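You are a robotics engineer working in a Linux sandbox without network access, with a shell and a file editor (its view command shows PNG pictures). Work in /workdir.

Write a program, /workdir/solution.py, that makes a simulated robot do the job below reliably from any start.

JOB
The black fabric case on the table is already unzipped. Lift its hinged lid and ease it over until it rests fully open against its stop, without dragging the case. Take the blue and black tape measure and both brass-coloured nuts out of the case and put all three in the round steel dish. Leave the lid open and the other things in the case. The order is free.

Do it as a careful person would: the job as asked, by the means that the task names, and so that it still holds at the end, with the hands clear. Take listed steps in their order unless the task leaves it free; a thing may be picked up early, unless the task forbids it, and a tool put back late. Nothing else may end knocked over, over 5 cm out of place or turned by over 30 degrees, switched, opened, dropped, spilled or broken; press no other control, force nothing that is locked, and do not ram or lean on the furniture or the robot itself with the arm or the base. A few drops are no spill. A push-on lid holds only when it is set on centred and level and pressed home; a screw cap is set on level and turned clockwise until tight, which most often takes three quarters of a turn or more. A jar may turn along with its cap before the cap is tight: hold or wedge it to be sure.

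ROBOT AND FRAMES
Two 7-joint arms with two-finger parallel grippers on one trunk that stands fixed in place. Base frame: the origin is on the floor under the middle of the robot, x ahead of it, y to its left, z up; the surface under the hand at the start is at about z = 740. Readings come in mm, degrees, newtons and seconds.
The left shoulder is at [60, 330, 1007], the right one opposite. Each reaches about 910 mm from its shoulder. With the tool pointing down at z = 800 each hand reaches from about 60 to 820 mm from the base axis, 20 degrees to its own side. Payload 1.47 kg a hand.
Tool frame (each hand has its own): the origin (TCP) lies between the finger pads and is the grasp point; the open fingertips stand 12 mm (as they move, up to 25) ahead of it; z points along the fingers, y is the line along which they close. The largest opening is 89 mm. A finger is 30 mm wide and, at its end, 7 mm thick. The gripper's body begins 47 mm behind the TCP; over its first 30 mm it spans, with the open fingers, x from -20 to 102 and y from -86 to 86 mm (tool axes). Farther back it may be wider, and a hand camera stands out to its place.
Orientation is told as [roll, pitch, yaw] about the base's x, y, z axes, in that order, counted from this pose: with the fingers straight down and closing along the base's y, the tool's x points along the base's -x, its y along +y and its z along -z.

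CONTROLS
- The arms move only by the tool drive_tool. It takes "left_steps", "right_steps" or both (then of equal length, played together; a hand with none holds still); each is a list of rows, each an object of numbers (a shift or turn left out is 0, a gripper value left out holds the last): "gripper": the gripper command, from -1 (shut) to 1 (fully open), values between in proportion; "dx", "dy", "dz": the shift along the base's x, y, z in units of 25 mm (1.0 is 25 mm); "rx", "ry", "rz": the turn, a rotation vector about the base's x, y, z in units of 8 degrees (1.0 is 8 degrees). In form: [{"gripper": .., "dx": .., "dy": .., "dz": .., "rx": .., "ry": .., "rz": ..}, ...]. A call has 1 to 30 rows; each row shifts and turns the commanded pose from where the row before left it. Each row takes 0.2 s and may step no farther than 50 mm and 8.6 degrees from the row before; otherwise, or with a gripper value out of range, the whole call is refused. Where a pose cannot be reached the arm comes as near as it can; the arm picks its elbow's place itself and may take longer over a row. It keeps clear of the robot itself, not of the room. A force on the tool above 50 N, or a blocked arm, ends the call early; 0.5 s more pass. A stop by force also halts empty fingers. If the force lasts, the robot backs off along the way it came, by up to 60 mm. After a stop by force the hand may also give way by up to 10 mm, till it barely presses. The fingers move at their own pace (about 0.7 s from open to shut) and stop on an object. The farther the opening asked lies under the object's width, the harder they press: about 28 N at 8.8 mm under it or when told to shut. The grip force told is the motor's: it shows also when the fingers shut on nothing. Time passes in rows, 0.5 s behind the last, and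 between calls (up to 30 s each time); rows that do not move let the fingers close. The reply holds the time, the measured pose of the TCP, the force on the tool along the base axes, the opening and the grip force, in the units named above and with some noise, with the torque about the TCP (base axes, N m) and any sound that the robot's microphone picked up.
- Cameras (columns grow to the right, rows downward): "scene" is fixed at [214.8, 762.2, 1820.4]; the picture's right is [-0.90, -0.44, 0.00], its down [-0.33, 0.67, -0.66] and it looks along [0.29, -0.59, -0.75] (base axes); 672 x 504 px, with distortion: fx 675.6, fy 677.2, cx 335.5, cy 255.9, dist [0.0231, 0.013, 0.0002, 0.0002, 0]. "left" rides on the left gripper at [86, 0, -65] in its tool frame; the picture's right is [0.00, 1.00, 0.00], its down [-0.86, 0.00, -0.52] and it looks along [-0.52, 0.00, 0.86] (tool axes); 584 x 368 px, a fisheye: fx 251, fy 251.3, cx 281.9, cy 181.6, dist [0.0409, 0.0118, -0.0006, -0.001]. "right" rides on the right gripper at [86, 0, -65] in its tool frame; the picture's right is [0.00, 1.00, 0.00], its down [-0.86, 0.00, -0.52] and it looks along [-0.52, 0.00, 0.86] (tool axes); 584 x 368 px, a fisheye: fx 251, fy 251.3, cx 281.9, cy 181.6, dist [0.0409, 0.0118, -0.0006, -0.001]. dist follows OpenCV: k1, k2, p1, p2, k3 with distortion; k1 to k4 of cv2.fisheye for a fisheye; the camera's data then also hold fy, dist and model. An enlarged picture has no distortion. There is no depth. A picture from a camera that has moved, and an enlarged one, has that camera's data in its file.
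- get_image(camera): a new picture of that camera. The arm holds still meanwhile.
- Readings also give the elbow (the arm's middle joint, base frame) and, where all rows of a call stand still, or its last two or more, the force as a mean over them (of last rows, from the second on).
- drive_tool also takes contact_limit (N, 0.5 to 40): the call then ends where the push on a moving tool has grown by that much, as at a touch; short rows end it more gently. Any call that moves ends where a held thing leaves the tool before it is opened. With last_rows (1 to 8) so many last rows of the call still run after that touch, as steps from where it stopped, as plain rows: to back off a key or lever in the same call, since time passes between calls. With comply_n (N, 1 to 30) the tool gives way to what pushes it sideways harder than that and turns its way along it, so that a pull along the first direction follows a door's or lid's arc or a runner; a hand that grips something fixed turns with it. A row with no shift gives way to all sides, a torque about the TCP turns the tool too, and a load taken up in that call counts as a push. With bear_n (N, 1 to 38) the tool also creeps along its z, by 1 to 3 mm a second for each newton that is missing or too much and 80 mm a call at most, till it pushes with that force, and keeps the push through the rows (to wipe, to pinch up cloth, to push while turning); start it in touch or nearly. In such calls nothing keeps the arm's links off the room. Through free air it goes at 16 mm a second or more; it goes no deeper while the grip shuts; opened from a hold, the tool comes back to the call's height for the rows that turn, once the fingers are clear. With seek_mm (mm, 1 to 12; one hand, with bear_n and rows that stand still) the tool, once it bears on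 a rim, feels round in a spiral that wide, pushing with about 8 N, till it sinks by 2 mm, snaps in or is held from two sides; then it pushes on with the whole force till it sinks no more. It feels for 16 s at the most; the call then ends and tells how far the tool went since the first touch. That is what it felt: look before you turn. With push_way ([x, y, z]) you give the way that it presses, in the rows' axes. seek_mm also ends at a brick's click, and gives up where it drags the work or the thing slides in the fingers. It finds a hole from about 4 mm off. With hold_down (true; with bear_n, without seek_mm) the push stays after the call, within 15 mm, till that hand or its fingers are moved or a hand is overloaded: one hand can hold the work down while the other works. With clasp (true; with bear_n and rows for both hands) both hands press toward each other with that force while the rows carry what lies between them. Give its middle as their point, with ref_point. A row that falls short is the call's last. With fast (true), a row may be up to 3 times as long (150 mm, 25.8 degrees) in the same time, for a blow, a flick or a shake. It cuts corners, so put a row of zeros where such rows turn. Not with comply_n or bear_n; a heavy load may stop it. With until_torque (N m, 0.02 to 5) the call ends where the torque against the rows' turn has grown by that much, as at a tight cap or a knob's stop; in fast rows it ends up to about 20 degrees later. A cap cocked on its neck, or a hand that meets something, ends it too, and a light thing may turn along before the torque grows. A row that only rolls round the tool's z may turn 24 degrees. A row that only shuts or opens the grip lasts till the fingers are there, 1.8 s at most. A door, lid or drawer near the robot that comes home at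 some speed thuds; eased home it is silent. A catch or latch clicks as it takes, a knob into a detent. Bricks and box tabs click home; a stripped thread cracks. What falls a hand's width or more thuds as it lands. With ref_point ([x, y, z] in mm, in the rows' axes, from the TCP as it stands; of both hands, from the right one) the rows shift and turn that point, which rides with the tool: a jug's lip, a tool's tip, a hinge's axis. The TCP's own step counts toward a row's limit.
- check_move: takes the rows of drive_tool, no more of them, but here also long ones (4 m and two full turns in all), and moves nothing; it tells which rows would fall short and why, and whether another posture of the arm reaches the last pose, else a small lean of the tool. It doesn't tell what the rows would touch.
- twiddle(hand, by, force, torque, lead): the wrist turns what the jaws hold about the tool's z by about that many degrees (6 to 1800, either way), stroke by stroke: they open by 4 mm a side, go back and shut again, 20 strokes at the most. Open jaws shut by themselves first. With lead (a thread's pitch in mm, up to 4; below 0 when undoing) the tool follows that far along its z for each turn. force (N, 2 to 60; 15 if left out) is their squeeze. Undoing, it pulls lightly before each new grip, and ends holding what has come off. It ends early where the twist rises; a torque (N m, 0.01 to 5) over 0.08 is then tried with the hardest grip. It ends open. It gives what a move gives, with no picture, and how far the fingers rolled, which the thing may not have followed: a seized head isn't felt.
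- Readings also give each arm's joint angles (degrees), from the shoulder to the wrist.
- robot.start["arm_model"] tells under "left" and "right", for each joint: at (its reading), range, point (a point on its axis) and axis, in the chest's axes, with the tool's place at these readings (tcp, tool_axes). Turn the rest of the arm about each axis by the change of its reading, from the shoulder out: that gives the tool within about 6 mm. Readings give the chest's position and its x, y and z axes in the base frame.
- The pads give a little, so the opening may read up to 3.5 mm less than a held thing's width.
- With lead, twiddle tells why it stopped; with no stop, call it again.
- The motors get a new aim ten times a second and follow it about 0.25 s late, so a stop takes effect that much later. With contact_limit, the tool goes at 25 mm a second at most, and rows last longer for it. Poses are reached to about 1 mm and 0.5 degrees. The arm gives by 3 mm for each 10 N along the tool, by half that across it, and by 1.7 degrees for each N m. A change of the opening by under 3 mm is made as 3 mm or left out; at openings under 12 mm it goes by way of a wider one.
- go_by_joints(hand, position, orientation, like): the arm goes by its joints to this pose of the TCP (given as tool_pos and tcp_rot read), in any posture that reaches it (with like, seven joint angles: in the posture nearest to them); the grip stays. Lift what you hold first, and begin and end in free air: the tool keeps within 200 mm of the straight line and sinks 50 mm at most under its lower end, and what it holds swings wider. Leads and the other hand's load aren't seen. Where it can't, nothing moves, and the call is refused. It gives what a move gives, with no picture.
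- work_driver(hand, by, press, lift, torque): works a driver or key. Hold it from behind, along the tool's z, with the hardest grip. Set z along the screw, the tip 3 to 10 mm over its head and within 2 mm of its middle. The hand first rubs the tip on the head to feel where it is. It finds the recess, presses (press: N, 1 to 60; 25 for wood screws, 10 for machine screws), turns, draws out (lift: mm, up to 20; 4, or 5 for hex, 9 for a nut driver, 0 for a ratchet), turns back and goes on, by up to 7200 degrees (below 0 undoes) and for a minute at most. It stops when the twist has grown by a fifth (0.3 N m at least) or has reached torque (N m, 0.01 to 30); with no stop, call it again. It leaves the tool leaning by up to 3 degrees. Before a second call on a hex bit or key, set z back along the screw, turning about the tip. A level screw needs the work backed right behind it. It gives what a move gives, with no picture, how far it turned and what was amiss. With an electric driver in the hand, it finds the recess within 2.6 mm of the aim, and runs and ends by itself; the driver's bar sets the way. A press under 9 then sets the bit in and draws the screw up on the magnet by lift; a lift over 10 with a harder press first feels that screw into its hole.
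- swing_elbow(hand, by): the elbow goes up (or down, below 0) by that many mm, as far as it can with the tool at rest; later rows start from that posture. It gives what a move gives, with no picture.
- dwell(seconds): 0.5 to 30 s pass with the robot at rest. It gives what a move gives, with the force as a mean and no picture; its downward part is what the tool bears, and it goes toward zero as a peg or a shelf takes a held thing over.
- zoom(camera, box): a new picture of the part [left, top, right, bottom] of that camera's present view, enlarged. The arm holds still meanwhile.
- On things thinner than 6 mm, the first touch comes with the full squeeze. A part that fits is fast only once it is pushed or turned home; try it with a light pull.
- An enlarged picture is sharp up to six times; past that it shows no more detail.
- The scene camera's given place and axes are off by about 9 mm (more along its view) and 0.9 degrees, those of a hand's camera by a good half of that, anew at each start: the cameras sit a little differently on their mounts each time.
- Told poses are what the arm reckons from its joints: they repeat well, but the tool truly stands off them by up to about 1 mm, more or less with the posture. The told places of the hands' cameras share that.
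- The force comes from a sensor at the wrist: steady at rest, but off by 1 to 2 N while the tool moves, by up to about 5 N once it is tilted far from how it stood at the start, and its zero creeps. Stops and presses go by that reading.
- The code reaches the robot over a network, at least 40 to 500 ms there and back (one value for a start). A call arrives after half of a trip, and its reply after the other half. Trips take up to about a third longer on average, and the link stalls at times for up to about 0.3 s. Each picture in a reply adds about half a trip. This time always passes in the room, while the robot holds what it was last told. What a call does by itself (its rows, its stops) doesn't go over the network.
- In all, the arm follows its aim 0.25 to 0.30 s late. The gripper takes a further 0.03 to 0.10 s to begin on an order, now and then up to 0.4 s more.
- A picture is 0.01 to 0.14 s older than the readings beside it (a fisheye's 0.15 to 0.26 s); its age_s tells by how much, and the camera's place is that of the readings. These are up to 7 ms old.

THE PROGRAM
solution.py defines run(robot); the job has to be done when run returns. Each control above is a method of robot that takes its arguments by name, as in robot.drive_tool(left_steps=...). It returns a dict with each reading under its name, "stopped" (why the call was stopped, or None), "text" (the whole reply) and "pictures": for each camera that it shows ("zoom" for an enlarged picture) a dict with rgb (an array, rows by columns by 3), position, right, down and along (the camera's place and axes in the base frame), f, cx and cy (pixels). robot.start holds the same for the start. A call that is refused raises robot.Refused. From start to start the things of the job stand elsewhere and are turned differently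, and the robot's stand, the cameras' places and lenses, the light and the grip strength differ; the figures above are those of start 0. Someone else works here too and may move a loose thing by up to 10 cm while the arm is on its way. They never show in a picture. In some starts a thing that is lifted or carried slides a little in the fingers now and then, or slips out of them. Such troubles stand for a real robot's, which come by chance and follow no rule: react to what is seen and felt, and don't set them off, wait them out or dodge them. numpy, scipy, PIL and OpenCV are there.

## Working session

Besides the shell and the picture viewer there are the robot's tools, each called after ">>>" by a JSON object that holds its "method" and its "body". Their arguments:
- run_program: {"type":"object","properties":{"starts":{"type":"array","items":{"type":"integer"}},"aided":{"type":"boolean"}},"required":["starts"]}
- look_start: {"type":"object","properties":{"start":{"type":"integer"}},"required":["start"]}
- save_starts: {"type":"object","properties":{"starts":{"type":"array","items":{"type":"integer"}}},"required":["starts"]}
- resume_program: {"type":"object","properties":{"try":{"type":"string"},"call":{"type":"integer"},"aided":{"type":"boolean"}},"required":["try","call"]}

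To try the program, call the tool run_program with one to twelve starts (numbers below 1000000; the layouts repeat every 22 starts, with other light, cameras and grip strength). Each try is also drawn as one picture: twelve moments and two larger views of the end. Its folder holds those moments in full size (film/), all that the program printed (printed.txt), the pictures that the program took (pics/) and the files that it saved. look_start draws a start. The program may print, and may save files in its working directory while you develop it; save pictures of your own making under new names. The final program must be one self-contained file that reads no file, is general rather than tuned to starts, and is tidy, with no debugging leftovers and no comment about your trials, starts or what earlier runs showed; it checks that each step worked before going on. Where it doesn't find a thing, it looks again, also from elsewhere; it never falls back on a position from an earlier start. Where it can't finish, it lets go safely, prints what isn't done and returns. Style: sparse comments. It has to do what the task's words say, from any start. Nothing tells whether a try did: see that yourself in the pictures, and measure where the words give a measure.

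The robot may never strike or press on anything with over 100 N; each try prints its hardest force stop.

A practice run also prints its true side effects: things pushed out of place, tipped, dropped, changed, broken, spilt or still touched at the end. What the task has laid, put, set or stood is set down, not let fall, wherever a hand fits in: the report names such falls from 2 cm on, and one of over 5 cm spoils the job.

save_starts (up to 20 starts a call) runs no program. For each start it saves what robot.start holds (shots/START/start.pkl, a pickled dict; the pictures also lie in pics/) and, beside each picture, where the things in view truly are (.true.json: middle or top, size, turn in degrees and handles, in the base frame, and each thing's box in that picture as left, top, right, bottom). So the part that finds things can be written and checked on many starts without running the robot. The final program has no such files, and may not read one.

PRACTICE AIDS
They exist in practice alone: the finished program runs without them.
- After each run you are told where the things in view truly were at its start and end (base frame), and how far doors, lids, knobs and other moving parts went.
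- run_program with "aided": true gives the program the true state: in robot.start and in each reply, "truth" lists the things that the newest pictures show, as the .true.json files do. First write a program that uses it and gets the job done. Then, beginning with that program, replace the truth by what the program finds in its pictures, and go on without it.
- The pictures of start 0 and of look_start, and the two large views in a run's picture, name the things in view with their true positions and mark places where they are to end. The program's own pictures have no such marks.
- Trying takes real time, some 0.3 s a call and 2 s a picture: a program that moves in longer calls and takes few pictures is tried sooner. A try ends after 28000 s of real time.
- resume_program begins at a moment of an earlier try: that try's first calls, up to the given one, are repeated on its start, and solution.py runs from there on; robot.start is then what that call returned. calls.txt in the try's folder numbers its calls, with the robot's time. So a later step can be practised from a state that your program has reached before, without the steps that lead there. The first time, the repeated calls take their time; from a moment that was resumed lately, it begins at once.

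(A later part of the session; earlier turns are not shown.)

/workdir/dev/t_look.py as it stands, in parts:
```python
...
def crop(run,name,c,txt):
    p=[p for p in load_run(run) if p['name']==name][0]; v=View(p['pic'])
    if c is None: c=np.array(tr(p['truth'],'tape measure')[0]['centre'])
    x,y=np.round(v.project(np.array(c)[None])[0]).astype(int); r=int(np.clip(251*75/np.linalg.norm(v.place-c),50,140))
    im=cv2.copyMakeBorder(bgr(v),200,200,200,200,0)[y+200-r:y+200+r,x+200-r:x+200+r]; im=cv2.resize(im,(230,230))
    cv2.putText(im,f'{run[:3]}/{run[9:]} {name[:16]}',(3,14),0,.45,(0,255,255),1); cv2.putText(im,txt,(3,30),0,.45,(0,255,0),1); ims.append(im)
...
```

>>> {"method": "run_program", "body": {"starts": [2011,2012,2013,2014,2015,2016,2017,2018,2019,2020,2021]}}

```text
start 2011: the program ran to its end; ended at 215 s after 128 calls; force stops 0; side effects: none; picture: runs/038_start2011/film.png
truly, at the start (base frame, mm): case lid middle [776.0, 99.0, 845.0], turned to 49.6 degrees (shut 0.0, open 170.0); tape measure middle [785.0, 140.0, 776.0], turned 10.0 degrees; parts dish middle [430.0, 116.0, 761.0], turned 18.0 degrees; axle nut middle [755.0, 176.0, 748.0], turned -90.0 degrees; axle nut middle [761.0, 101.0, 748.0], turned -70.0 degrees; plus key middle [616.0, 346.0, 785.0], slid to -0.0 (shut 0.0, open 2.0); power key middle [603.0, 344.0, 771.0], slid to -0.0 (shut 0.0, open 2.0); minus key middle [590.0, 343.0, 757.0], slid to -0.0 (shut 0.0, open 2.0); handlebar display middle [633.0, 319.0, 767.0], turned -90.0 degrees
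truly, at the end (base frame, mm): case lid middle [806.0, -40.0, 774.0], turned to 170.0 degrees (shut 0.0, open 170.0); tape measure middle [416.0, 94.0, 787.0], turned -30.0 degrees; parts dish middle [430.0, 116.0, 761.0], turned 18.0 degrees; axle nut middle [454.0, 130.0, 759.0], turned -46.0 degrees; axle nut middle [423.0, 156.0, 759.0], turned -112.0 degrees; plus key middle [616.0, 346.0, 785.0], slid to -0.0 (shut 0.0, open 2.0); power key middle [603.0, 344.0, 771.0], slid to -0.0 (shut 0.0, open 2.0); minus key middle [590.0, 343.0, 757.0], slid to -0.0 (shut 0.0, open 2.0); display lead middle [623.0, 439.0, 752.0]; handlebar display middle [633.0, 319.0, 767.0], turned -90.0 degrees
truly, parts that move: case lid turns from 0 (shut) to 170 (open) degrees: 49.6 at the start, 49.6 to 170 on the way, 170 at the end; plus key slides from 0 (shut) to 2 (open) mm: -0 at the start, -0 to -0 on the way, -0 at the end; power key slides from 0 (shut) to 2 (open) mm: -0 at the start, -0 to -0 on the way, -0 at the end; minus key slides from 0 (shut) to 2 (open) mm: -0 at the start, -0 to -0 on the way, -0 at the end; zip slider slides from 0 (shut) to 197 (open) mm: 197 at the start, 197 to 197 on the way, 197 at the end; right clamp screw turns from 0 (shut) to 360 (open) degrees: -0 at the start, -0 to -0 on the way, -0 at the end; right clamp band turns from 0 (shut) to 15 (open) degrees: 0 at the start, 0 to 0 on the way, 0 at the end; left clamp screw turns from 0 (shut) to 360 (open) degrees: 0 at the start, 0 to 0 on the way, 0 at the end
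Done: the lid is open and all three things are in the dish.

start 2012: the program ran to its end; ended at 253 s after 140 calls; force stops 0; side effects: none; picture: runs/038_start2012/film.png
truly, at the start (base frame, mm): case lid middle [726.0, 98.0, 845.0], turned to 49.6 degrees (shut 0.0, open 170.0); tape measure middle [735.0, 139.0, 776.0], turned 10.0 degrees; parts dish middle [282.0, 58.0, 761.0], turned 103.0 degrees; axle nut middle [705.0, 176.0, 748.0], turned -90.0 degrees; axle nut middle [711.0, 100.0, 748.0], turned -70.0 degrees; plus key middle [566.0, 346.0, 785.0], slid to -0.0 (shut 0.0, open 2.0); power key middle [553.0, 344.0, 771.0], slid to -0.0 (shut 0.0, open 2.0); handlebar display middle [583.0, 319.0, 767.0], turned -90.0 degrees
truly, at the end (base frame, mm): case lid middle [756.0, -40.0, 774.0], turned to 170.0 degrees (shut 0.0, open 170.0); tape measure middle [259.0, 42.0, 787.0], turned -51.0 degrees; parts dish middle [282.0, 58.0, 761.0], turned 103.0 degrees; axle nut middle [284.0, 95.0, 759.0], turned -155.0 degrees; axle nut middle [312.0, 58.0, 759.0], turned -67.0 degrees; plus key middle [566.0, 346.0, 785.0], slid to -0.0 (shut 0.0, open 2.0); power key middle [553.0, 344.0, 771.0], slid to -0.0 (shut 0.0, open 2.0); minus key middle [540.0, 342.0, 757.0], slid to -0.0 (shut 0.0, open 2.0); display lead middle [573.0, 439.0, 752.0]; handlebar display middle [583.0, 319.0, 767.0], turned -90.0 degrees; throttle grip middle [655.0, 431.0, 760.0], turned to -0.0 degrees (shut 0.0, open 65.0)
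truly, parts that move: case lid turns from 0 (shut) to 170 (open) degrees: 49.6 at the start, 49.6 to 170 on the way, 170 at the end; plus key slides from 0 (shut) to 2 (open) mm: -0 at the start, -0 to -0 on the way, -0 at the end; power key slides from 0 (shut) to 2 (open) mm: -0 at the start, -0 to -0 on the way, -0 at the end; right clamp screw turns from 0 (shut) to 360 (open) degrees: -0 at the start, -0 to -0 on the way, -0 at the end; zip slider slides from 0 (shut) to 197 (open) mm: 197 at the start, 197 to 197 on the way, 197 at the end; right clamp band turns from 0 (shut) to 15 (open) degrees: 0 at the start, 0 to 0 on the way, 0 at the end; throttle grip turns from 0 (shut) to 65 (open) degrees: -0 at the start, -0 to -0 on the way, -0 at the end; left clamp screw turns from 0 (shut) to 360 (open) degrees: 0 at the start, 0 to 0 on the way, 0 at the end
the nut is not where it was
Done: the lid is open and all three things are in the dish.

start 2013: the program ran to its end; ended at 234 s after 129 calls; force stops 0; side effects: none; picture: runs/038_start2013/film.png
truly, at the start (base frame, mm): case lid middle [726.0, 98.0, 845.0], turned to 49.6 degrees (shut 0.0, open 170.0); tape measure middle [735.0, 139.0, 776.0], turned 10.0 degrees; parts dish middle [348.0, 226.0, 761.0], turned 73.0 degrees; axle nut middle [705.0, 176.0, 748.0], turned -90.0 degrees; axle nut middle [711.0, 100.0, 748.0], turned -70.0 degrees; plus key middle [566.0, 346.0, 785.0], slid to -0.0 (shut 0.0, open 2.0); power key middle [553.0, 344.0, 771.0], slid to -0.0 (shut 0.0, open 2.0); minus key middle [540.0, 342.0, 757.0], slid to -0.0 (shut 0.0, open 2.0); handlebar display middle [583.0, 319.0, 767.0], turned -90.0 degrees
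truly, at the end (base frame, mm): case lid middle [756.0, -40.0, 774.0], turned to 170.0 degrees (shut 0.0, open 170.0); tape measure middle [339.0, 204.0, 787.0], turned -20.0 degrees; parts dish middle [348.0, 226.0, 761.0], turned 73.0 degrees; axle nut middle [337.0, 257.0, 759.0], turned -141.0 degrees; axle nut middle [377.0, 240.0, 759.0], turned -17.0 degrees; plus key middle [566.0, 346.0, 785.0], slid to -0.0 (shut 0.0, open 2.0); power key middle [553.0, 344.0, 771.0], slid to -0.0 (shut 0.0, open 2.0); minus key middle [540.0, 342.0, 757.0], slid to -0.0 (shut 0.0, open 2.0); display lead middle [573.0, 439.0, 752.0]; handlebar display middle [583.0, 319.0, 767.0], turned -90.0 degrees; throttle grip middle [655.0, 431.0, 760.0], turned to -0.0 degrees (shut 0.0, open 65.0)
truly, parts that move: case lid turns from 0 (shut) to 170 (open) degrees: 49.6 at the start, 49.6 to 170 on the way, 170 at the end; plus key slides from 0 (shut) to 2 (open) mm: -0 at the start, -0 to -0 on the way, -0 at the end; power key slides from 0 (shut) to 2 (open) mm: -0 at the start, -0 to -0 on the way, -0 at the end; minus key slides from 0 (shut) to 2 (open) mm: -0 at the start, -0 to -0 on the way, -0 at the end; right clamp screw turns from 0 (shut) to 360 (open) degrees: -0 at the start, -0 to -0 on the way, -0 at the end; zip slider slides from 0 (shut) to 197 (open) mm: 197 at the start, 197 to 197 on the way, 197 at the end; right clamp band turns from 0 (shut) to 15 (open) degrees: 0 at the start, 0 to 0 on the way, 0 at the end; throttle grip turns from 0 (shut) to 65 (open) degrees: -0 at the start, -0 to -0 on the way, -0 at the end
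Done: the lid is open and all three things are in the dish.

start 2014: the program ran to its end; ended at 234 s after 139 calls; force stops 0; side effects: none; picture: runs/038_start2014/film.png
truly, at the start (base frame, mm): case lid middle [776.0, 98.0, 845.0], turned to 49.6 degrees (shut 0.0, open 170.0); tape measure middle [785.0, 139.0, 776.0], turned 10.0 degrees; parts dish middle [366.0, 28.0, 761.0], turned -18.0 degrees; axle nut middle [755.0, 176.0, 748.0], turned -90.0 degrees; axle nut middle [761.0, 100.0, 748.0], turned -70.0 degrees
truly, at the end (base frame, mm): case lid middle [807.0, -41.0, 774.0], turned to 170.0 degrees (shut 0.0, open 170.0); tape measure middle [339.0, 22.0, 787.0], turned -75.0 degrees; parts dish middle [366.0, 28.0, 761.0], turned -18.0 degrees; axle nut middle [395.0, 18.0, 759.0], turned -132.0 degrees; axle nut middle [384.0, 58.0, 759.0], turned -180.0 degrees; plus key middle [616.0, 346.0, 785.0], slid to -0.0 (shut 0.0, open 2.0); power key middle [603.0, 344.0, 771.0], slid to -0.0 (shut 0.0, open 2.0); minus key middle [590.0, 342.0, 757.0], slid to -0.0 (shut 0.0, open 2.0); display lead middle [623.0, 439.0, 752.0]; handlebar display middle [633.0, 319.0, 767.0], turned -90.0 degrees
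truly, parts that move: case lid turns from 0 (shut) to 170 (open) degrees: 49.6 at the start, 49.6 to 170 on the way, 170 at the end; right clamp screw turns from 0 (shut) to 360 (open) degrees: -0 at the start, -0 to -0 on the way, -0 at the end; zip slider slides from 0 (shut) to 197 (open) mm: 197 at the start, 197 to 197 on the way, 197 at the end; plus key slides from 0 (shut) to 2 (open) mm: -0 at the start, -0 to -0 on the way, -0 at the end; right clamp band turns from 0 (shut) to 15 (open) degrees: 0 at the start, 0 to 0 on the way, 0 at the end; power key slides from 0 (shut) to 2 (open) mm: -0 at the start, -0 to -0 on the way, -0 at the end; minus key slides from 0 (shut) to 2 (open) mm: -0 at the start, -0 to -0 on the way, -0 at the end; left clamp screw turns from 0 (shut) to 360 (open) degrees: 0 at the start, 0 to 0 on the way, 0 at the end
the nut is not where it was
Done: the lid is open and all three things are in the dish.

start 2015: the program ran to its end; ended at 224 s after 127 calls; force stops 0; side effects: none; picture: runs/038_start2015/film.png
truly, at the start (base frame, mm): case lid middle [776.0, 98.0, 845.0], turned to 49.6 degrees (shut 0.0, open 170.0); tape measure middle [785.0, 139.0, 776.0], turned 10.0 degrees; parts dish middle [412.0, -7.0, 761.0], turned 14.0 degrees; axle nut middle [755.0, 176.0, 748.0], turned -90.0 degrees; axle nut middle [761.0, 100.0, 748.0], turned -70.0 degrees
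truly, at the end (base frame, mm): case lid middle [806.0, -40.0, 774.0], turned to 170.0 degrees (shut 0.0, open 170.0); tape measure middle [393.0, -26.0, 787.0], turned -44.0 degrees; parts dish middle [412.0, -7.0, 761.0], turned 14.0 degrees; axle nut middle [439.0, -2.0, 759.0], turned -75.0 degrees; axle nut middle [409.0, 37.0, 759.0], turned -149.0 degrees; plus key middle [616.0, 346.0, 785.0], slid to -0.0 (shut 0.0, open 2.0); power key middle [603.0, 344.0, 771.0], slid to -0.0 (shut 0.0, open 2.0); minus key middle [590.0, 342.0, 757.0], slid to -0.0 (shut 0.0, open 2.0); display lead middle [623.0, 439.0, 752.0]; handlebar display middle [633.0, 319.0, 767.0], turned -90.0 degrees
truly, parts that move: case lid turns from 0 (shut) to 170 (open) degrees: 49.6 at the start, 49.6 to 170 on the way, 170 at the end; plus key slides from 0 (shut) to 2 (open) mm: -0 at the start, -0 to -0 on the way, -0 at the end; power key slides from 0 (shut) to 2 (open) mm: -0 at the start, -0 to -0 on the way, -0 at the end; minus key slides from 0 (shut) to 2 (open) mm: -0 at the start, -0 to -0 on the way, -0 at the end; right clamp screw turns from 0 (shut) to 360 (open) degrees: -0 at the start, -0 to -0 on the way, -0 at the end; zip slider slides from 0 (shut) to 197 (open) mm: 197 at the start, 197 to 197 on the way, 197 at the end; left clamp screw turns from 0 (shut) to 360 (open) degrees: 0 at the start, 0 to 0 on the way, 0 at the end; right clamp band turns from 0 (shut) to 15 (open) degrees: 0 at the start, 0 to 0 on the way, 0 at the end
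Done: the lid is open and all three things are in the dish.

start 2016: the program ran to its end; ended at 231 s after 128 calls; force stops 0; side effects: none; picture: runs/038_start2016/film.png
truly, at the start (base frame, mm): case lid middle [776.0, 99.0, 845.0], turned to 49.6 degrees (shut 0.0, open 170.0); tape measure middle [785.0, 140.0, 776.0], turned 10.0 degrees; parts dish middle [397.0, 80.0, 761.0], turned 47.0 degrees; axle nut middle [755.0, 176.0, 748.0], turned -90.0 degrees; axle nut middle [761.0, 101.0, 748.0], turned -70.0 degrees
truly, at the end (base frame, mm): case lid middle [806.0, -40.0, 774.0], turned to 170.0 degrees (shut 0.0, open 170.0); tape measure middle [379.0, 62.0, 787.0], turned -37.0 degrees; parts dish middle [397.0, 80.0, 761.0], turned 47.0 degrees; axle nut middle [426.0, 89.0, 759.0], turned -68.0 degrees; axle nut middle [391.0, 124.0, 759.0], turned -142.0 degrees; plus key middle [616.0, 346.0, 785.0], slid to -0.0 (shut 0.0, open 2.0); power key middle [603.0, 344.0, 771.0], slid to -0.0 (shut 0.0, open 2.0); minus key middle [590.0, 343.0, 757.0], slid to -0.0 (shut 0.0, open 2.0); display lead middle [623.0, 439.0, 752.0]; handlebar display middle [633.0, 319.0, 767.0], turned -90.0 degrees
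truly, parts that move: case lid turns from 0 (shut) to 170 (open) degrees: 49.6 at the start, 49.6 to 170 on the way, 170 at the end; power key slides from 0 (shut) to 2 (open) mm: -0 at the start, -0 to -0 on the way, -0 at the end; minus key slides from 0 (shut) to 2 (open) mm: -0 at the start, -0 to -0 on the way, -0 at the end; plus key slides from 0 (shut) to 2 (open) mm: -0 at the start, -0 to -0 on the way, -0 at the end; right clamp screw turns from 0 (shut) to 360 (open) degrees: -0 at the start, -0 to -0 on the way, -0 at the end; zip slider slides from 0 (shut) to 197 (open) mm: 197 at the start, 197 to 197 on the way, 197 at the end; left clamp screw turns from 0 (shut) to 360 (open) degrees: 0 at the start, 0 to 0 on the way, 0 at the end; cut-off lever turns from 0 (shut) to 26 (open) degrees: -0 at the start, -0 to -0 on the way, -0 at the end
Done: the lid is open and all three things are in the dish.

start 2017: the program ran to its end; ended at 219 s after 129 calls; force stops 0; side effects: none; picture: runs/038_start2017/film.png
truly, at the start (base frame, mm): case lid middle [726.0, 99.0, 845.0], turned to 49.6 degrees (shut 0.0, open 170.0); tape measure middle [735.0, 140.0, 776.0], turned 10.0 degrees; parts dish middle [375.0, 130.0, 761.0], turned 46.0 degrees; axle nut middle [705.0, 176.0, 748.0], turned -90.0 degrees; axle nut middle [711.0, 101.0, 748.0], turned -70.0 degrees; plus key middle [566.0, 346.0, 785.0], slid to -0.0 (shut 0.0, open 2.0); power key middle [553.0, 344.0, 771.0], slid to -0.0 (shut 0.0, open 2.0); minus key middle [540.0, 343.0, 757.0], slid to -0.0 (shut 0.0, open 2.0); handlebar display middle [583.0, 319.0, 767.0], turned -90.0 degrees; display lead middle [573.0, 439.0, 752.0]; throttle grip middle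 [654.0, 431.0, 760.0], turned to -0.0 degrees (shut 0.0, open 65.0)
truly, at the end (base frame, mm): case lid middle [756.0, -39.0, 774.0], turned to 170.0 degrees (shut 0.0, open 170.0); tape measure middle [360.0, 108.0, 787.0], turned -32.0 degrees; parts dish middle [375.0, 130.0, 761.0], turned 46.0 degrees; axle nut middle [376.0, 162.0, 759.0], turned -138.0 degrees; axle nut middle [408.0, 136.0, 759.0], turned -48.0 degrees; plus key middle [566.0, 346.0, 785.0], slid to -0.0 (shut 0.0, open 2.0); power key middle [553.0, 344.0, 771.0], slid to -0.0 (shut 0.0, open 2.0); minus key middle [540.0, 343.0, 757.0], slid to -0.0 (shut 0.0, open 2.0); display lead middle [573.0, 439.0, 752.0]; handlebar display middle [583.0, 319.0, 767.0], turned -90.0 degrees; throttle grip middle [654.0, 431.0, 760.0], turned to -0.0 degrees (shut 0.0, open 65.0)
truly, parts that move: case lid turns from 0 (shut) to 170 (open) degrees: 49.6 at the start, 49.6 to 170 on the way, 170 at the end; plus key slides from 0 (shut) to 2 (open) mm: -0 at the start, -0 to -0 on the way, -0 at the end; power key slides from 0 (shut) to 2 (open) mm: -0 at the start, -0 to -0 on the way, -0 at the end; minus key slides from 0 (shut) to 2 (open) mm: -0 at the start, -0 to -0 on the way, -0 at the end; throttle grip turns from 0 (shut) to 65 (open) degrees: -0 at the start, -0 to -0 on the way, -0 at the end; right clamp screw turns from 0 (shut) to 360 (open) degrees: -0 at the start, -0 to -0 on the way, -0 at the end; zip slider slides from 0 (shut) to 197 (open) mm: 197 at the start, 197 to 197 on the way, 197 at the end; right clamp band turns from 0 (shut) to 15 (open) degrees: 0 at the start, 0 to 0 on the way, 0 at the end
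Done: the lid is open and all three things are in the dish.

start 2018: the program ran to its end; ended at 269 s after 146 calls; force stops 0; side effects: none; picture: runs/038_start2018/film.png
truly, at the start (base frame, mm): case lid middle [776.0, 98.0, 845.0], turned to 49.6 degrees (shut 0.0, open 170.0); tape measure middle [785.0, 139.0, 776.0], turned 10.0 degrees; parts dish middle [516.0, 115.0, 761.0], turned 3.0 degrees; axle nut middle [755.0, 176.0, 748.0], turned -90.0 degrees; axle nut middle [761.0, 100.0, 748.0], turned -70.0 degrees; plus key middle [616.0, 346.0, 785.0], slid to -0.0 (shut 0.0, open 2.0); handlebar display middle [633.0, 319.0, 767.0], turned -90.0 degrees
truly, at the end (base frame, mm): case lid middle [806.0, -40.0, 774.0], turned to 170.0 degrees (shut 0.0, open 170.0); tape measure middle [506.0, 93.0, 787.0], turned -25.0 degrees; parts dish middle [516.0, 115.0, 761.0], turned 3.0 degrees; axle nut middle [540.0, 131.0, 759.0], turned -9.0 degrees; axle nut middle [503.0, 156.0, 759.0], turned -131.0 degrees; plus key middle [616.0, 346.0, 785.0], slid to -0.0 (shut 0.0, open 2.0); power key middle [603.0, 344.0, 771.0], slid to -0.0 (shut 0.0, open 2.0); minus key middle [590.0, 342.0, 757.0], slid to -0.0 (shut 0.0, open 2.0); display lead middle [623.0, 439.0, 752.0]; handlebar display middle [633.0, 319.0, 767.0], turned -90.0 degrees
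truly, parts that move: case lid turns from 0 (shut) to 170 (open) degrees: 49.6 at the start, 49.6 to 170 on the way, 170 at the end; plus key slides from 0 (shut) to 2 (open) mm: -0 at the start, -0 to -0 on the way, -0 at the end; power key slides from 0 (shut) to 2 (open) mm: -0 at the start, -0 to -0 on the way, -0 at the end; minus key slides from 0 (shut) to 2 (open) mm: -0 at the start, -0 to -0 on the way, -0 at the end; right clamp screw turns from 0 (shut) to 360 (open) degrees: -0 at the start, -0 to -0 on the way, -0 at the end; zip slider slides from 0 (shut) to 197 (open) mm: 197 at the start, 197 to 197 on the way, 197 at the end; right clamp band turns from 0 (shut) to 15 (open) degrees: 0 at the start, 0 to 0 on the way, 0 at the end; left clamp screw turns from 0 (shut) to 360 (open) degrees: 0 at the start, 0 to 0 on the way, 0 at the end
the nut slipped out of the fingers
Done: the lid is open and all three things are in the dish.

start 2019: the program ran to its end; ended at 262 s after 145 calls; force stops 0; side effects: none; picture: runs/038_start2019/film.png
truly, at the start (base frame, mm): case lid middle [776.0, 98.0, 845.0], turned to 49.6 degrees (shut 0.0, open 170.0); tape measure middle [785.0, 139.0, 776.0], turned 10.0 degrees; parts dish middle [411.0, 24.0, 761.0], turned 103.0 degrees; axle nut middle [755.0, 176.0, 748.0], turned -90.0 degrees; axle nut middle [761.0, 100.0, 748.0], turned -70.0 degrees
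truly, at the end (base frame, mm): case lid middle [806.0, -40.0, 774.0], turned to 170.0 degrees (shut 0.0, open 170.0); tape measure middle [393.0, 7.0, 787.0], turned -41.0 degrees; parts dish middle [411.0, 24.0, 761.0], turned 103.0 degrees; axle nut middle [443.0, 22.0, 759.0], turned 168.0 degrees; axle nut middle [421.0, 61.0, 759.0], turned -85.0 degrees; plus key middle [616.0, 346.0, 785.0], slid to -0.0 (shut 0.0, open 2.0); power key middle [603.0, 344.0, 771.0], slid to -0.0 (shut 0.0, open 2.0); minus key middle [590.0, 342.0, 757.0], slid to -0.0 (shut 0.0, open 2.0); display lead middle [623.0, 439.0, 752.0]; handlebar display middle [633.0, 319.0, 767.0], turned -90.0 degrees
truly, parts that move: case lid turns from 0 (shut) to 170 (open) degrees: 49.6 at the start, 49.6 to 170 on the way, 170 at the end; power key slides from 0 (shut) to 2 (open) mm: -0 at the start, -0 to -0 on the way, -0 at the end; plus key slides from 0 (shut) to 2 (open) mm: -0 at the start, -0 to -0 on the way, -0 at the end; minus key slides from 0 (shut) to 2 (open) mm: -0 at the start, -0 to -0 on the way, -0 at the end; zip slider slides from 0 (shut) to 197 (open) mm: 197 at the start, 197 to 197 on the way, 197 at the end; right clamp screw turns from 0 (shut) to 360 (open) degrees: -0 at the start, -0 to -0 on the way, -0 at the end; right clamp band turns from 0 (shut) to 15 (open) degrees: 0 at the start, 0 to 0 on the way, 0 at the end; left clamp screw turns from 0 (shut) to 360 (open) degrees: 0 at the start, 0 to 0 on the way, 0 at the end
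the nut slipped out of the fingers
Done: the lid is open and all three things are in the dish.

start 2020: the program ran to its end; ended at 320 s after 167 calls; force stops 0; side effects: none; picture: runs/038_start2020/film.png
truly, at the start (base frame, mm): case lid middle [726.0, 98.0, 845.0], turned to 49.6 degrees (shut 0.0, open 170.0); tape measure middle [735.0, 139.0, 776.0], turned 10.0 degrees; parts dish middle [269.0, -75.0, 761.0], turned 74.0 degrees; axle nut middle [705.0, 176.0, 748.0], turned -90.0 degrees; axle nut middle [711.0, 100.0, 748.0], turned -70.0 degrees
truly, at the end (base frame, mm): case lid middle [756.0, -40.0, 774.0], turned to 170.0 degrees (shut 0.0, open 170.0); tape measure middle [243.0, -82.0, 787.0], turned -77.0 degrees; parts dish middle [269.0, -75.0, 761.0], turned 74.0 degrees; axle nut middle [304.0, -93.0, 764.0], turned 148.0 degrees; axle nut middle [286.0, -44.0, 759.0], turned 156.0 degrees; plus key middle [566.0, 346.0, 785.0], slid to -0.0 (shut 0.0, open 2.0); power key middle [553.0, 344.0, 771.0], slid to -0.0 (shut 0.0, open 2.0); minus key middle [540.0, 342.0, 757.0], slid to -0.0 (shut 0.0, open 2.0); display lead middle [573.0, 439.0, 752.0]; handlebar display middle [583.0, 319.0, 767.0], turned -90.0 degrees; throttle grip middle [655.0, 431.0, 760.0], turned to -0.0 degrees (shut 0.0, open 65.0)
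truly, parts that move: case lid turns from 0 (shut) to 170 (open) degrees: 49.6 at the start, 49.6 to 170 on the way, 170 at the end; plus key slides from 0 (shut) to 2 (open) mm: -0 at the start, -0 to -0 on the way, -0 at the end; power key slides from 0 (shut) to 2 (open) mm: -0 at the start, -0 to -0 on the way, -0 at the end; minus key slides from 0 (shut) to 2 (open) mm: -0 at the start, -0 to -0 on the way, -0 at the end; throttle grip turns from 0 (shut) to 65 (open) degrees: -0 at the start, -0 to -0 on the way, -0 at the end; zip slider slides from 0 (shut) to 197 (open) mm: 197 at the start, 197 to 197 on the way, 197 at the end; right clamp band turns from 0 (shut) to 15 (open) degrees: 0 at the start, 0 to 0 on the way, 0 at the end; right clamp screw turns from 0 (shut) to 360 (open) degrees: -0 at the start, -0 to -0 on the way, -0 at the end
the nut is not where it was
the nut slipped out of the fingers
Done: the lid is open and all three things are in the dish.

start 2021: the program ran to its end; ended at 223 s after 131 calls; force stops 0; side effects: none; picture: runs/038_start2021/film.png
truly, at the start (base frame, mm): case lid middle [776.0, 98.0, 845.0], turned to 49.6 degrees (shut 0.0, open 170.0); tape measure middle [785.0, 139.0, 776.0], turned 10.0 degrees; parts dish middle [352.0, 20.0, 761.0], turned 72.0 degrees; axle nut middle [755.0, 176.0, 748.0], turned -90.0 degrees; axle nut middle [761.0, 100.0, 748.0], turned -70.0 degrees; plus key middle [616.0, 346.0, 785.0], slid to -0.0 (shut 0.0, open 2.0); power key middle [603.0, 344.0, 771.0], slid to -0.0 (shut 0.0, open 2.0); handlebar display middle [633.0, 319.0, 767.0], turned -90.0 degrees; minus key middle [590.0, 342.0, 757.0], slid to -0.0 (shut 0.0, open 2.0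)
truly, at the end (base frame, mm): case lid middle [806.0, -40.0, 774.0], turned to 170.0 degrees (shut 0.0, open 170.0); tape measure middle [327.0, 14.0, 787.0], turned -77.0 degrees; parts dish middle [352.0, 20.0, 761.0], turned 72.0 degrees; axle nut middle [382.0, 6.0, 759.0], turned -91.0 degrees; axle nut middle [375.0, 49.0, 759.0], turned -167.0 degrees; plus key middle [616.0, 346.0, 785.0], slid to -0.0 (shut 0.0, open 2.0); power key middle [603.0, 344.0, 771.0], slid to -0.0 (shut 0.0, open 2.0); minus key middle [590.0, 342.0, 757.0], slid to -0.0 (shut 0.0, open 2.0); display lead middle [623.0, 439.0, 752.0]; handlebar display middle [633.0, 319.0, 767.0], turned -90.0 degrees
truly, parts that move: case lid turns from 0 (shut) to 170 (open) degrees: 49.6 at the start, 49.6 to 170 on the way, 170 at the end; plus key slides from 0 (shut) to 2 (open) mm: -0 at the start, -0 to -0 on the way, -0 at the end; power key slides from 0 (shut) to 2 (open) mm: -0 at the start, -0 to -0 on the way, -0 at the end; minus key slides from 0 (shut) to 2 (open) mm: -0 at the start, -0 to -0 on the way, -0 at the end; right clamp screw turns from 0 (shut) to 360 (open) degrees: -0 at the start, -0 to -0 on the way, -0 at the end; zip slider slides from 0 (shut) to 197 (open) mm: 197 at the start, 197 to 197 on the way, 197 at the end; right clamp band turns from 0 (shut) to 15 (open) degrees: 0 at the start, 0 to 0 on the way, 0 at the end; left clamp screw turns from 0 (shut) to 360 (open) degrees: 0 at the start, 0 to 0 on the way, 0 at the end
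Done: the lid is open and all three things are in the dish.
```

View /workdir/runs/037_start2009/film.png

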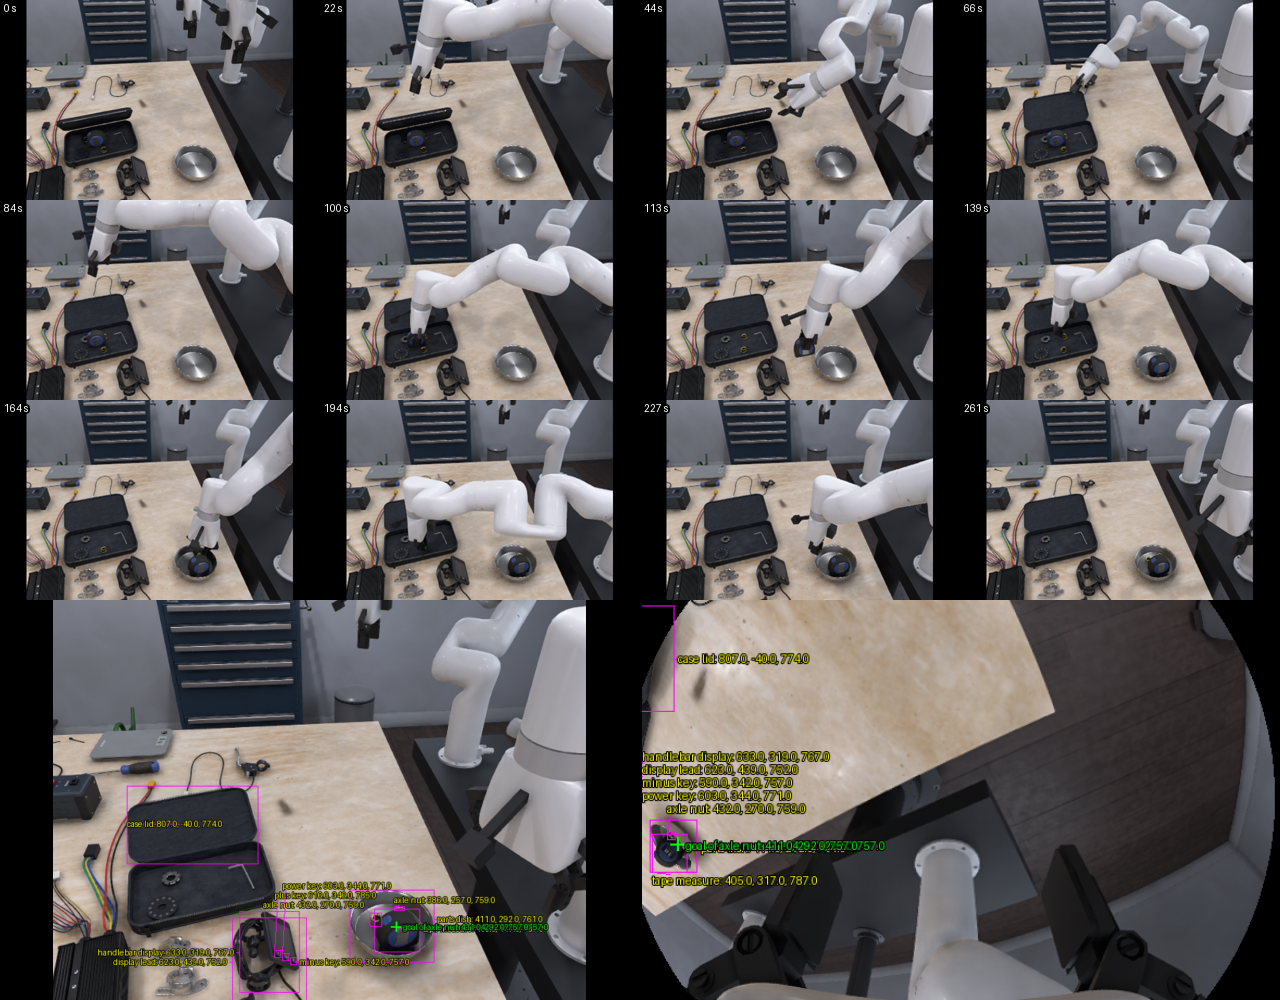

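View /workdir/runs/037_start2010/film.png

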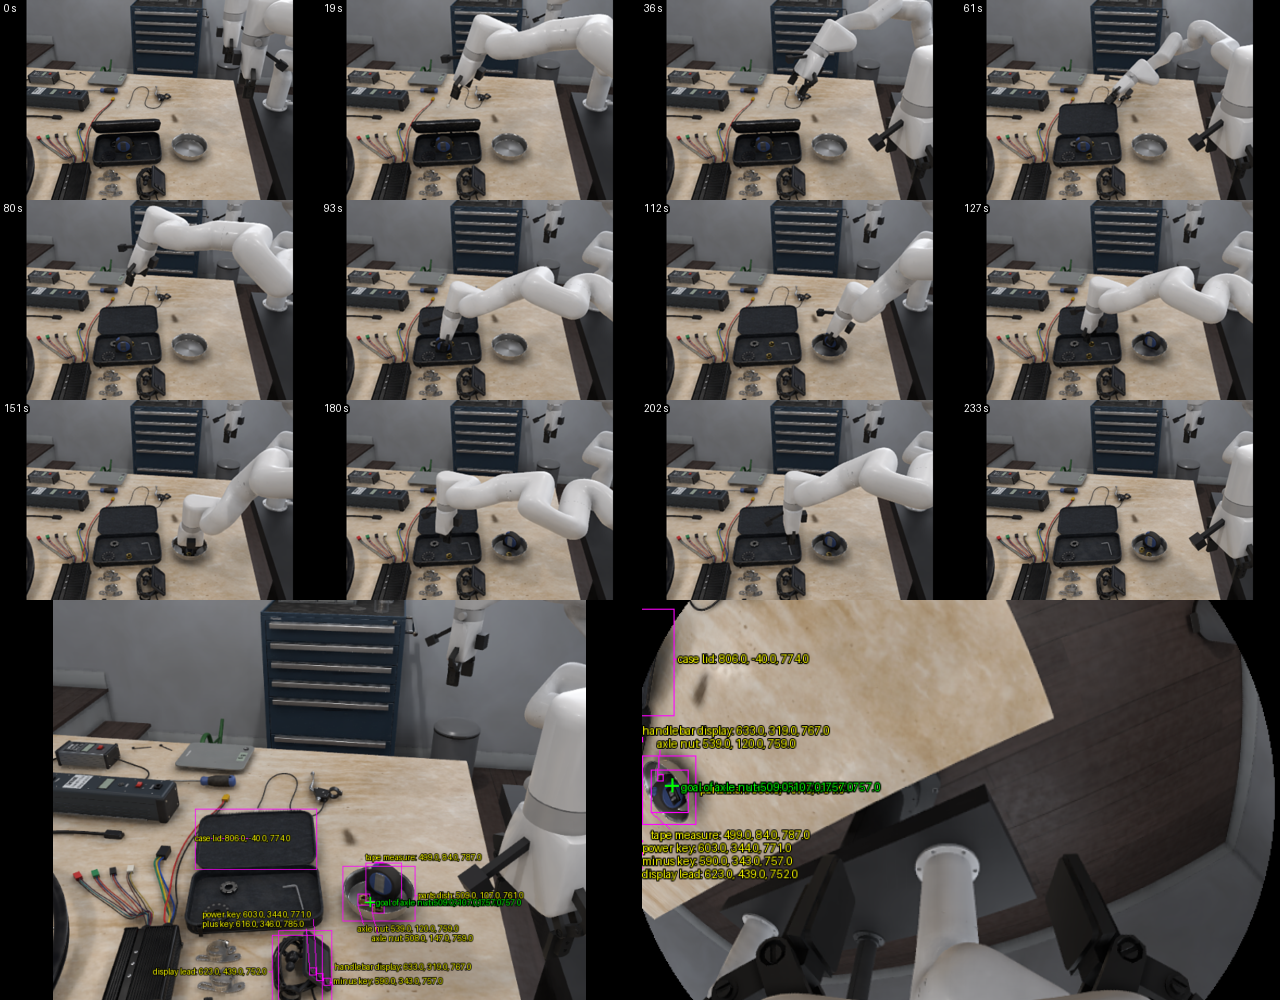

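```bash
cd /workdir; ls runs/038_start2020 runs/038_start2020/film; ls runs/038_start2020/pics | tail -8; cat runs/03[78]_start20*/printed.txt | sort | uniq -c; grep -l slipped runs/03[78]_start20*/printed.txt; grep -l "not where" runs/03[78]_start20*/printed.txt; md5sum solution.py dev/final_v7.py
python3 - <<'P'
import glob
from PIL import Image, ImageDraw
runs=sorted(glob.glob('runs/03[78]_start20*'))
W,H=400,300
sheet=Image.new('RGB',(W*4,H*6))
for i,r in enumerate(runs):
    im=Image.open(r+'/film.png').crop((53,600,586,1000)).resize((W,H))
    ImageDraw.Draw(im).text((4,4),r[-4:],fill='white')
    sheet.paste(im,(W*(i%4),H*(i//4)))
sheet.save('dev/ends.png')
P
```

```text
runs/038_start2020:
calls.txt
film
film.png
pics
printed.txt
solution.py

runs/038_start2020/film:
00_0s.png
01_23s.png
02_45s.png
03_77s.png
04_93s.png
05_111s.png
06_132s.png
07_158s.png
08_187s.png
09_234s.png
10_274s.png
11_320s.png
189_left.json
189_left.png
192_left.json
192_left.png
196_left.json
196_left.png
199_left.json
199_left.png
     22 Done: the lid is open and all three things are in the dish.
      4 the nut is not where it was
      5 the nut slipped out of the fingers
runs/037_start2009/printed.txt
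runs/037_start2010/printed.txt
runs/038_start2018/printed.txt
runs/038_start2019/printed.txt
runs/038_start2020/printed.txt
runs/037_start2005/printed.txt
runs/038_start2012/printed.txt
runs/038_start2014/printed.txt
runs/038_start2020/printed.txt
fd9eaba96b05f6293c768a3ed9725b2c  solution.py
fd9eaba96b05f6293c768a3ed9725b2c  dev/final_v7.py
```

View /workdir/runs/038_start2020/film.png

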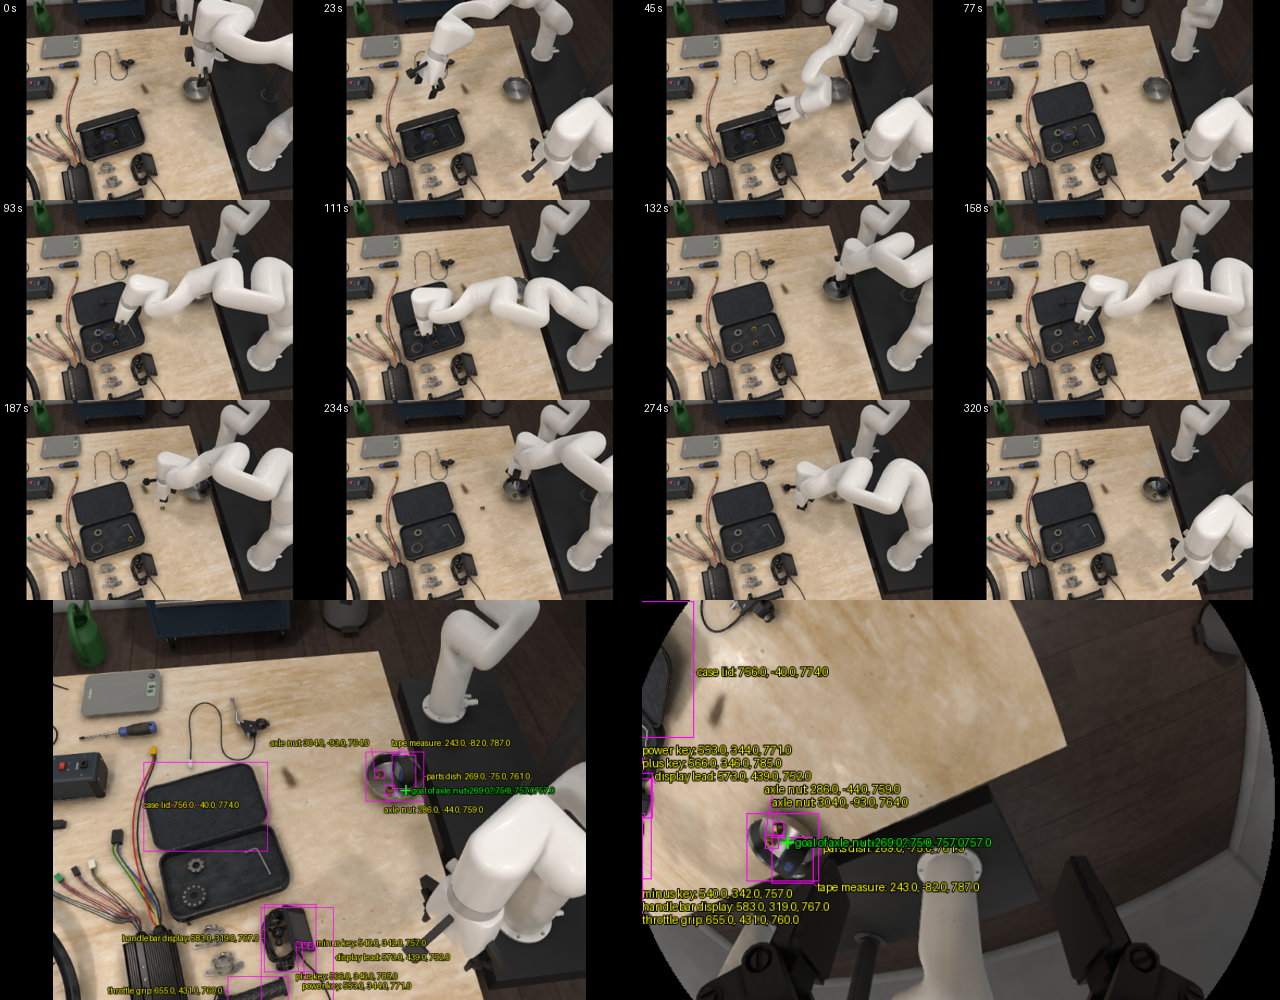

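View /workdir/dev/ends.png

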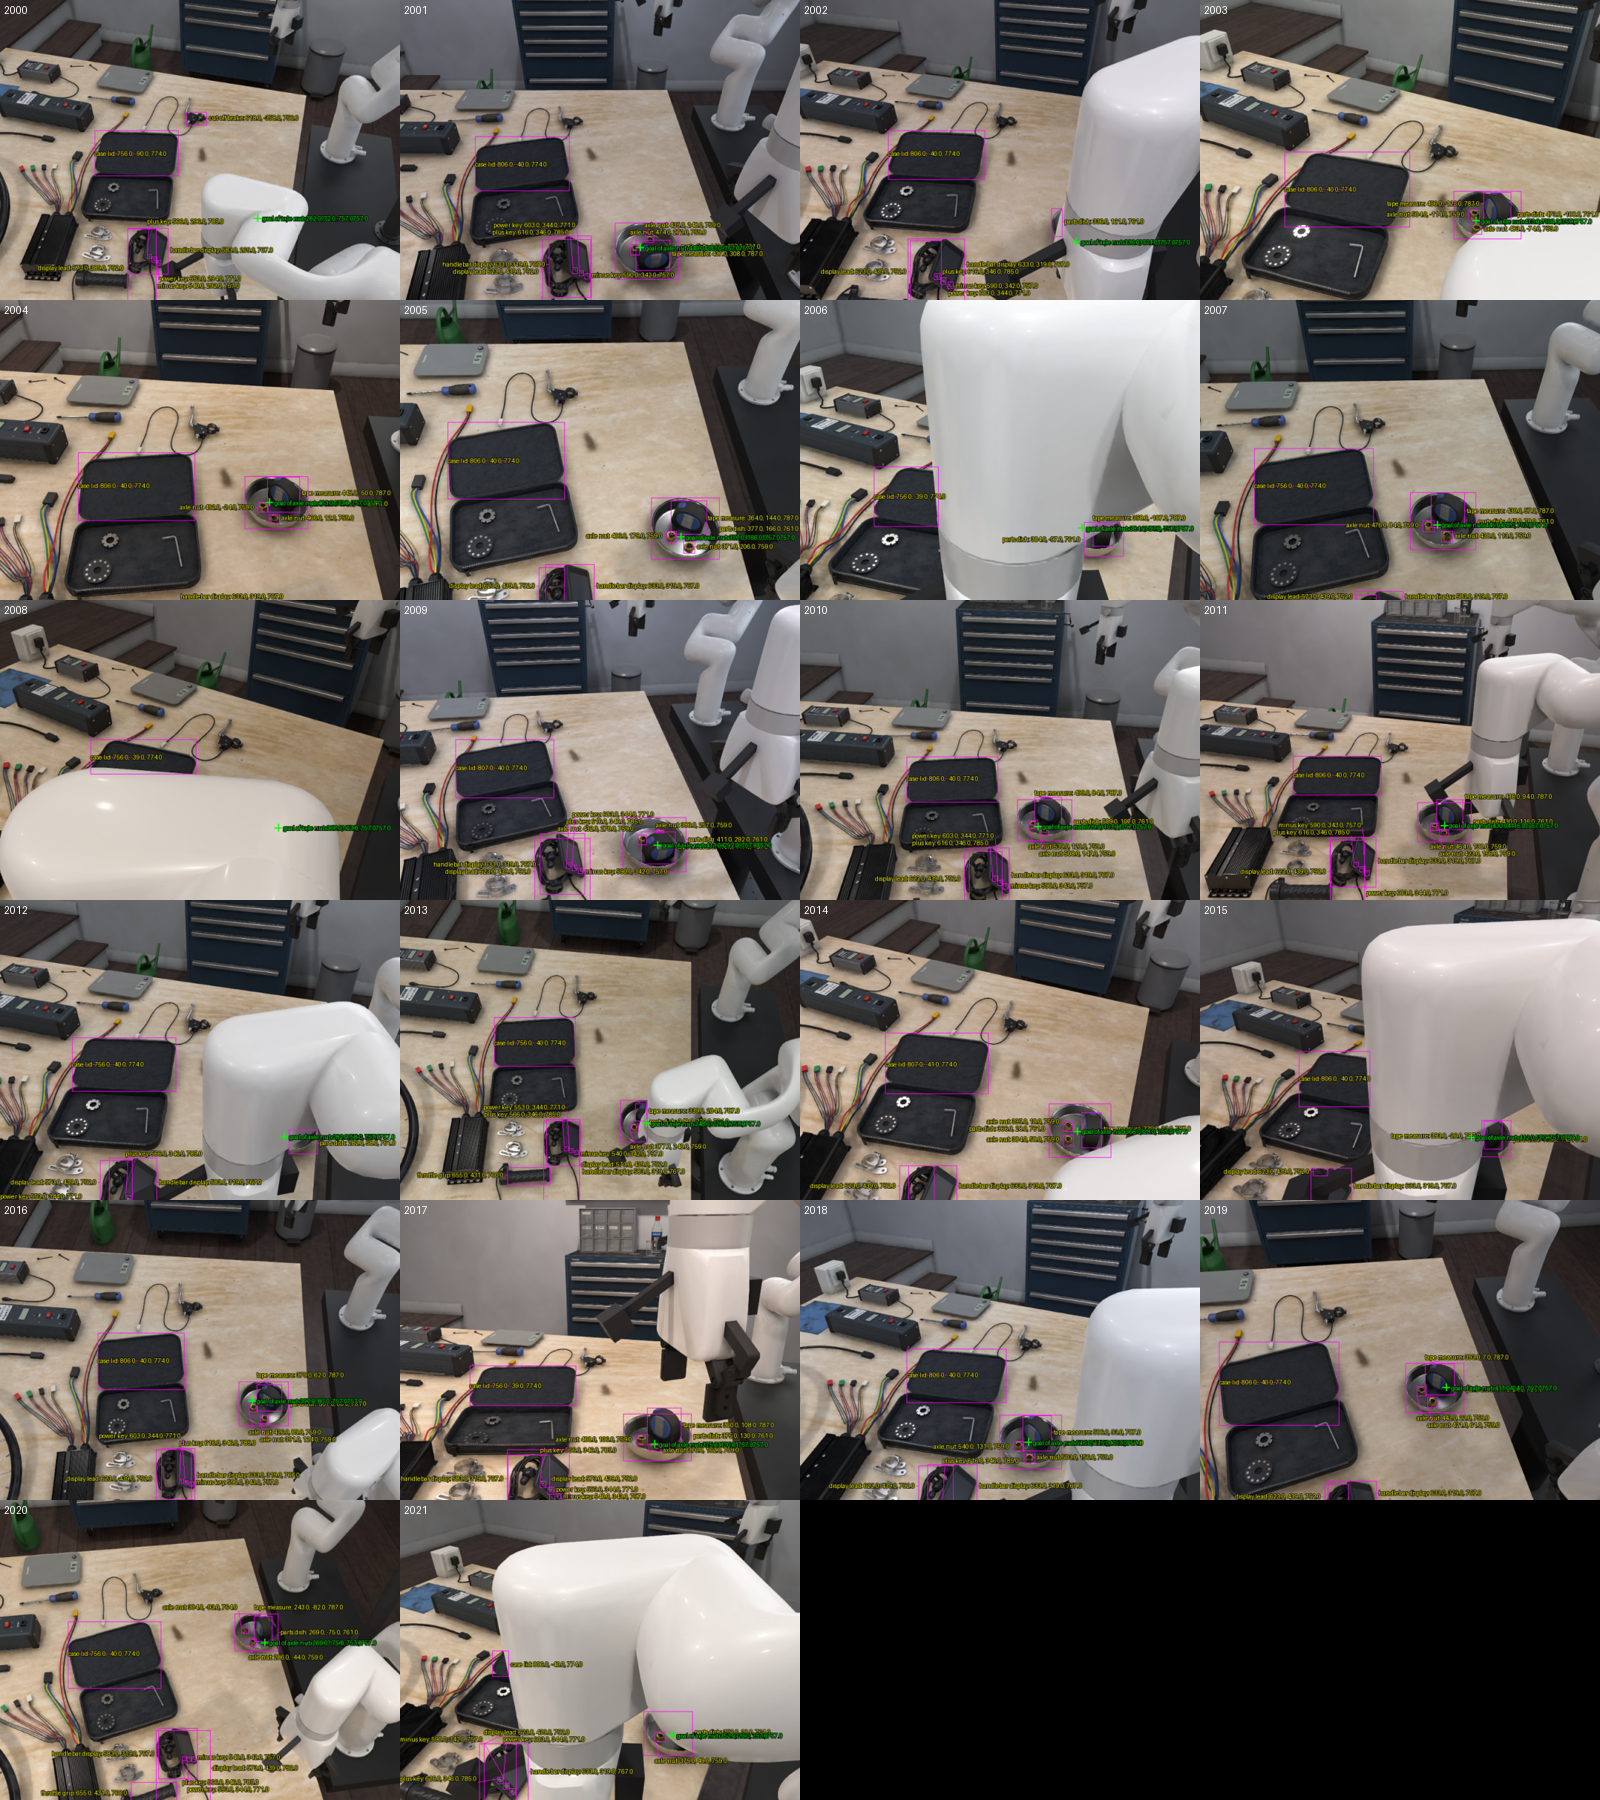

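```bash
cd /workdir; python3 - <<'P'
from PIL import Image
import glob
fs=sorted(glob.glob('runs/038_start2020/pics/*left.png'))[-3:]
ims=[Image.open(f).convert('RGB') for f in fs]
s=Image.new('RGB',(584*len(ims),368))
for i,m in enumerate(ims): s.paste(m,(584*i,0))
s.save('dev/n2020.png'); print(fs)
P
```

```text
['runs/038_start2020/pics/192_left.png', 'runs/038_start2020/pics/196_left.png', 'runs/038_start2020/pics/199_left.png']
```

View /workdir/dev/n2020.png

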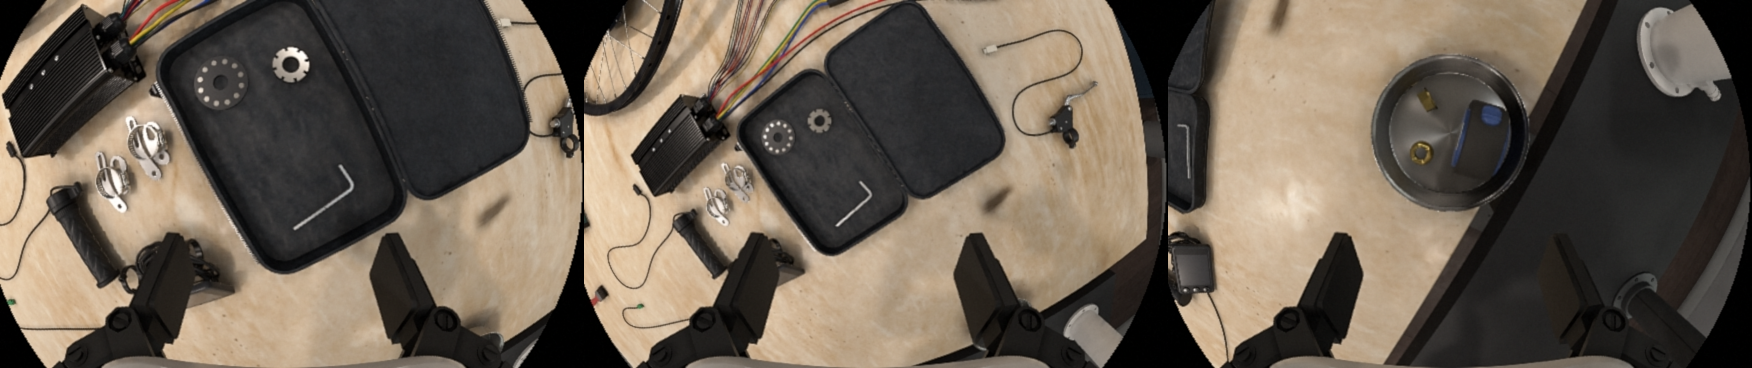

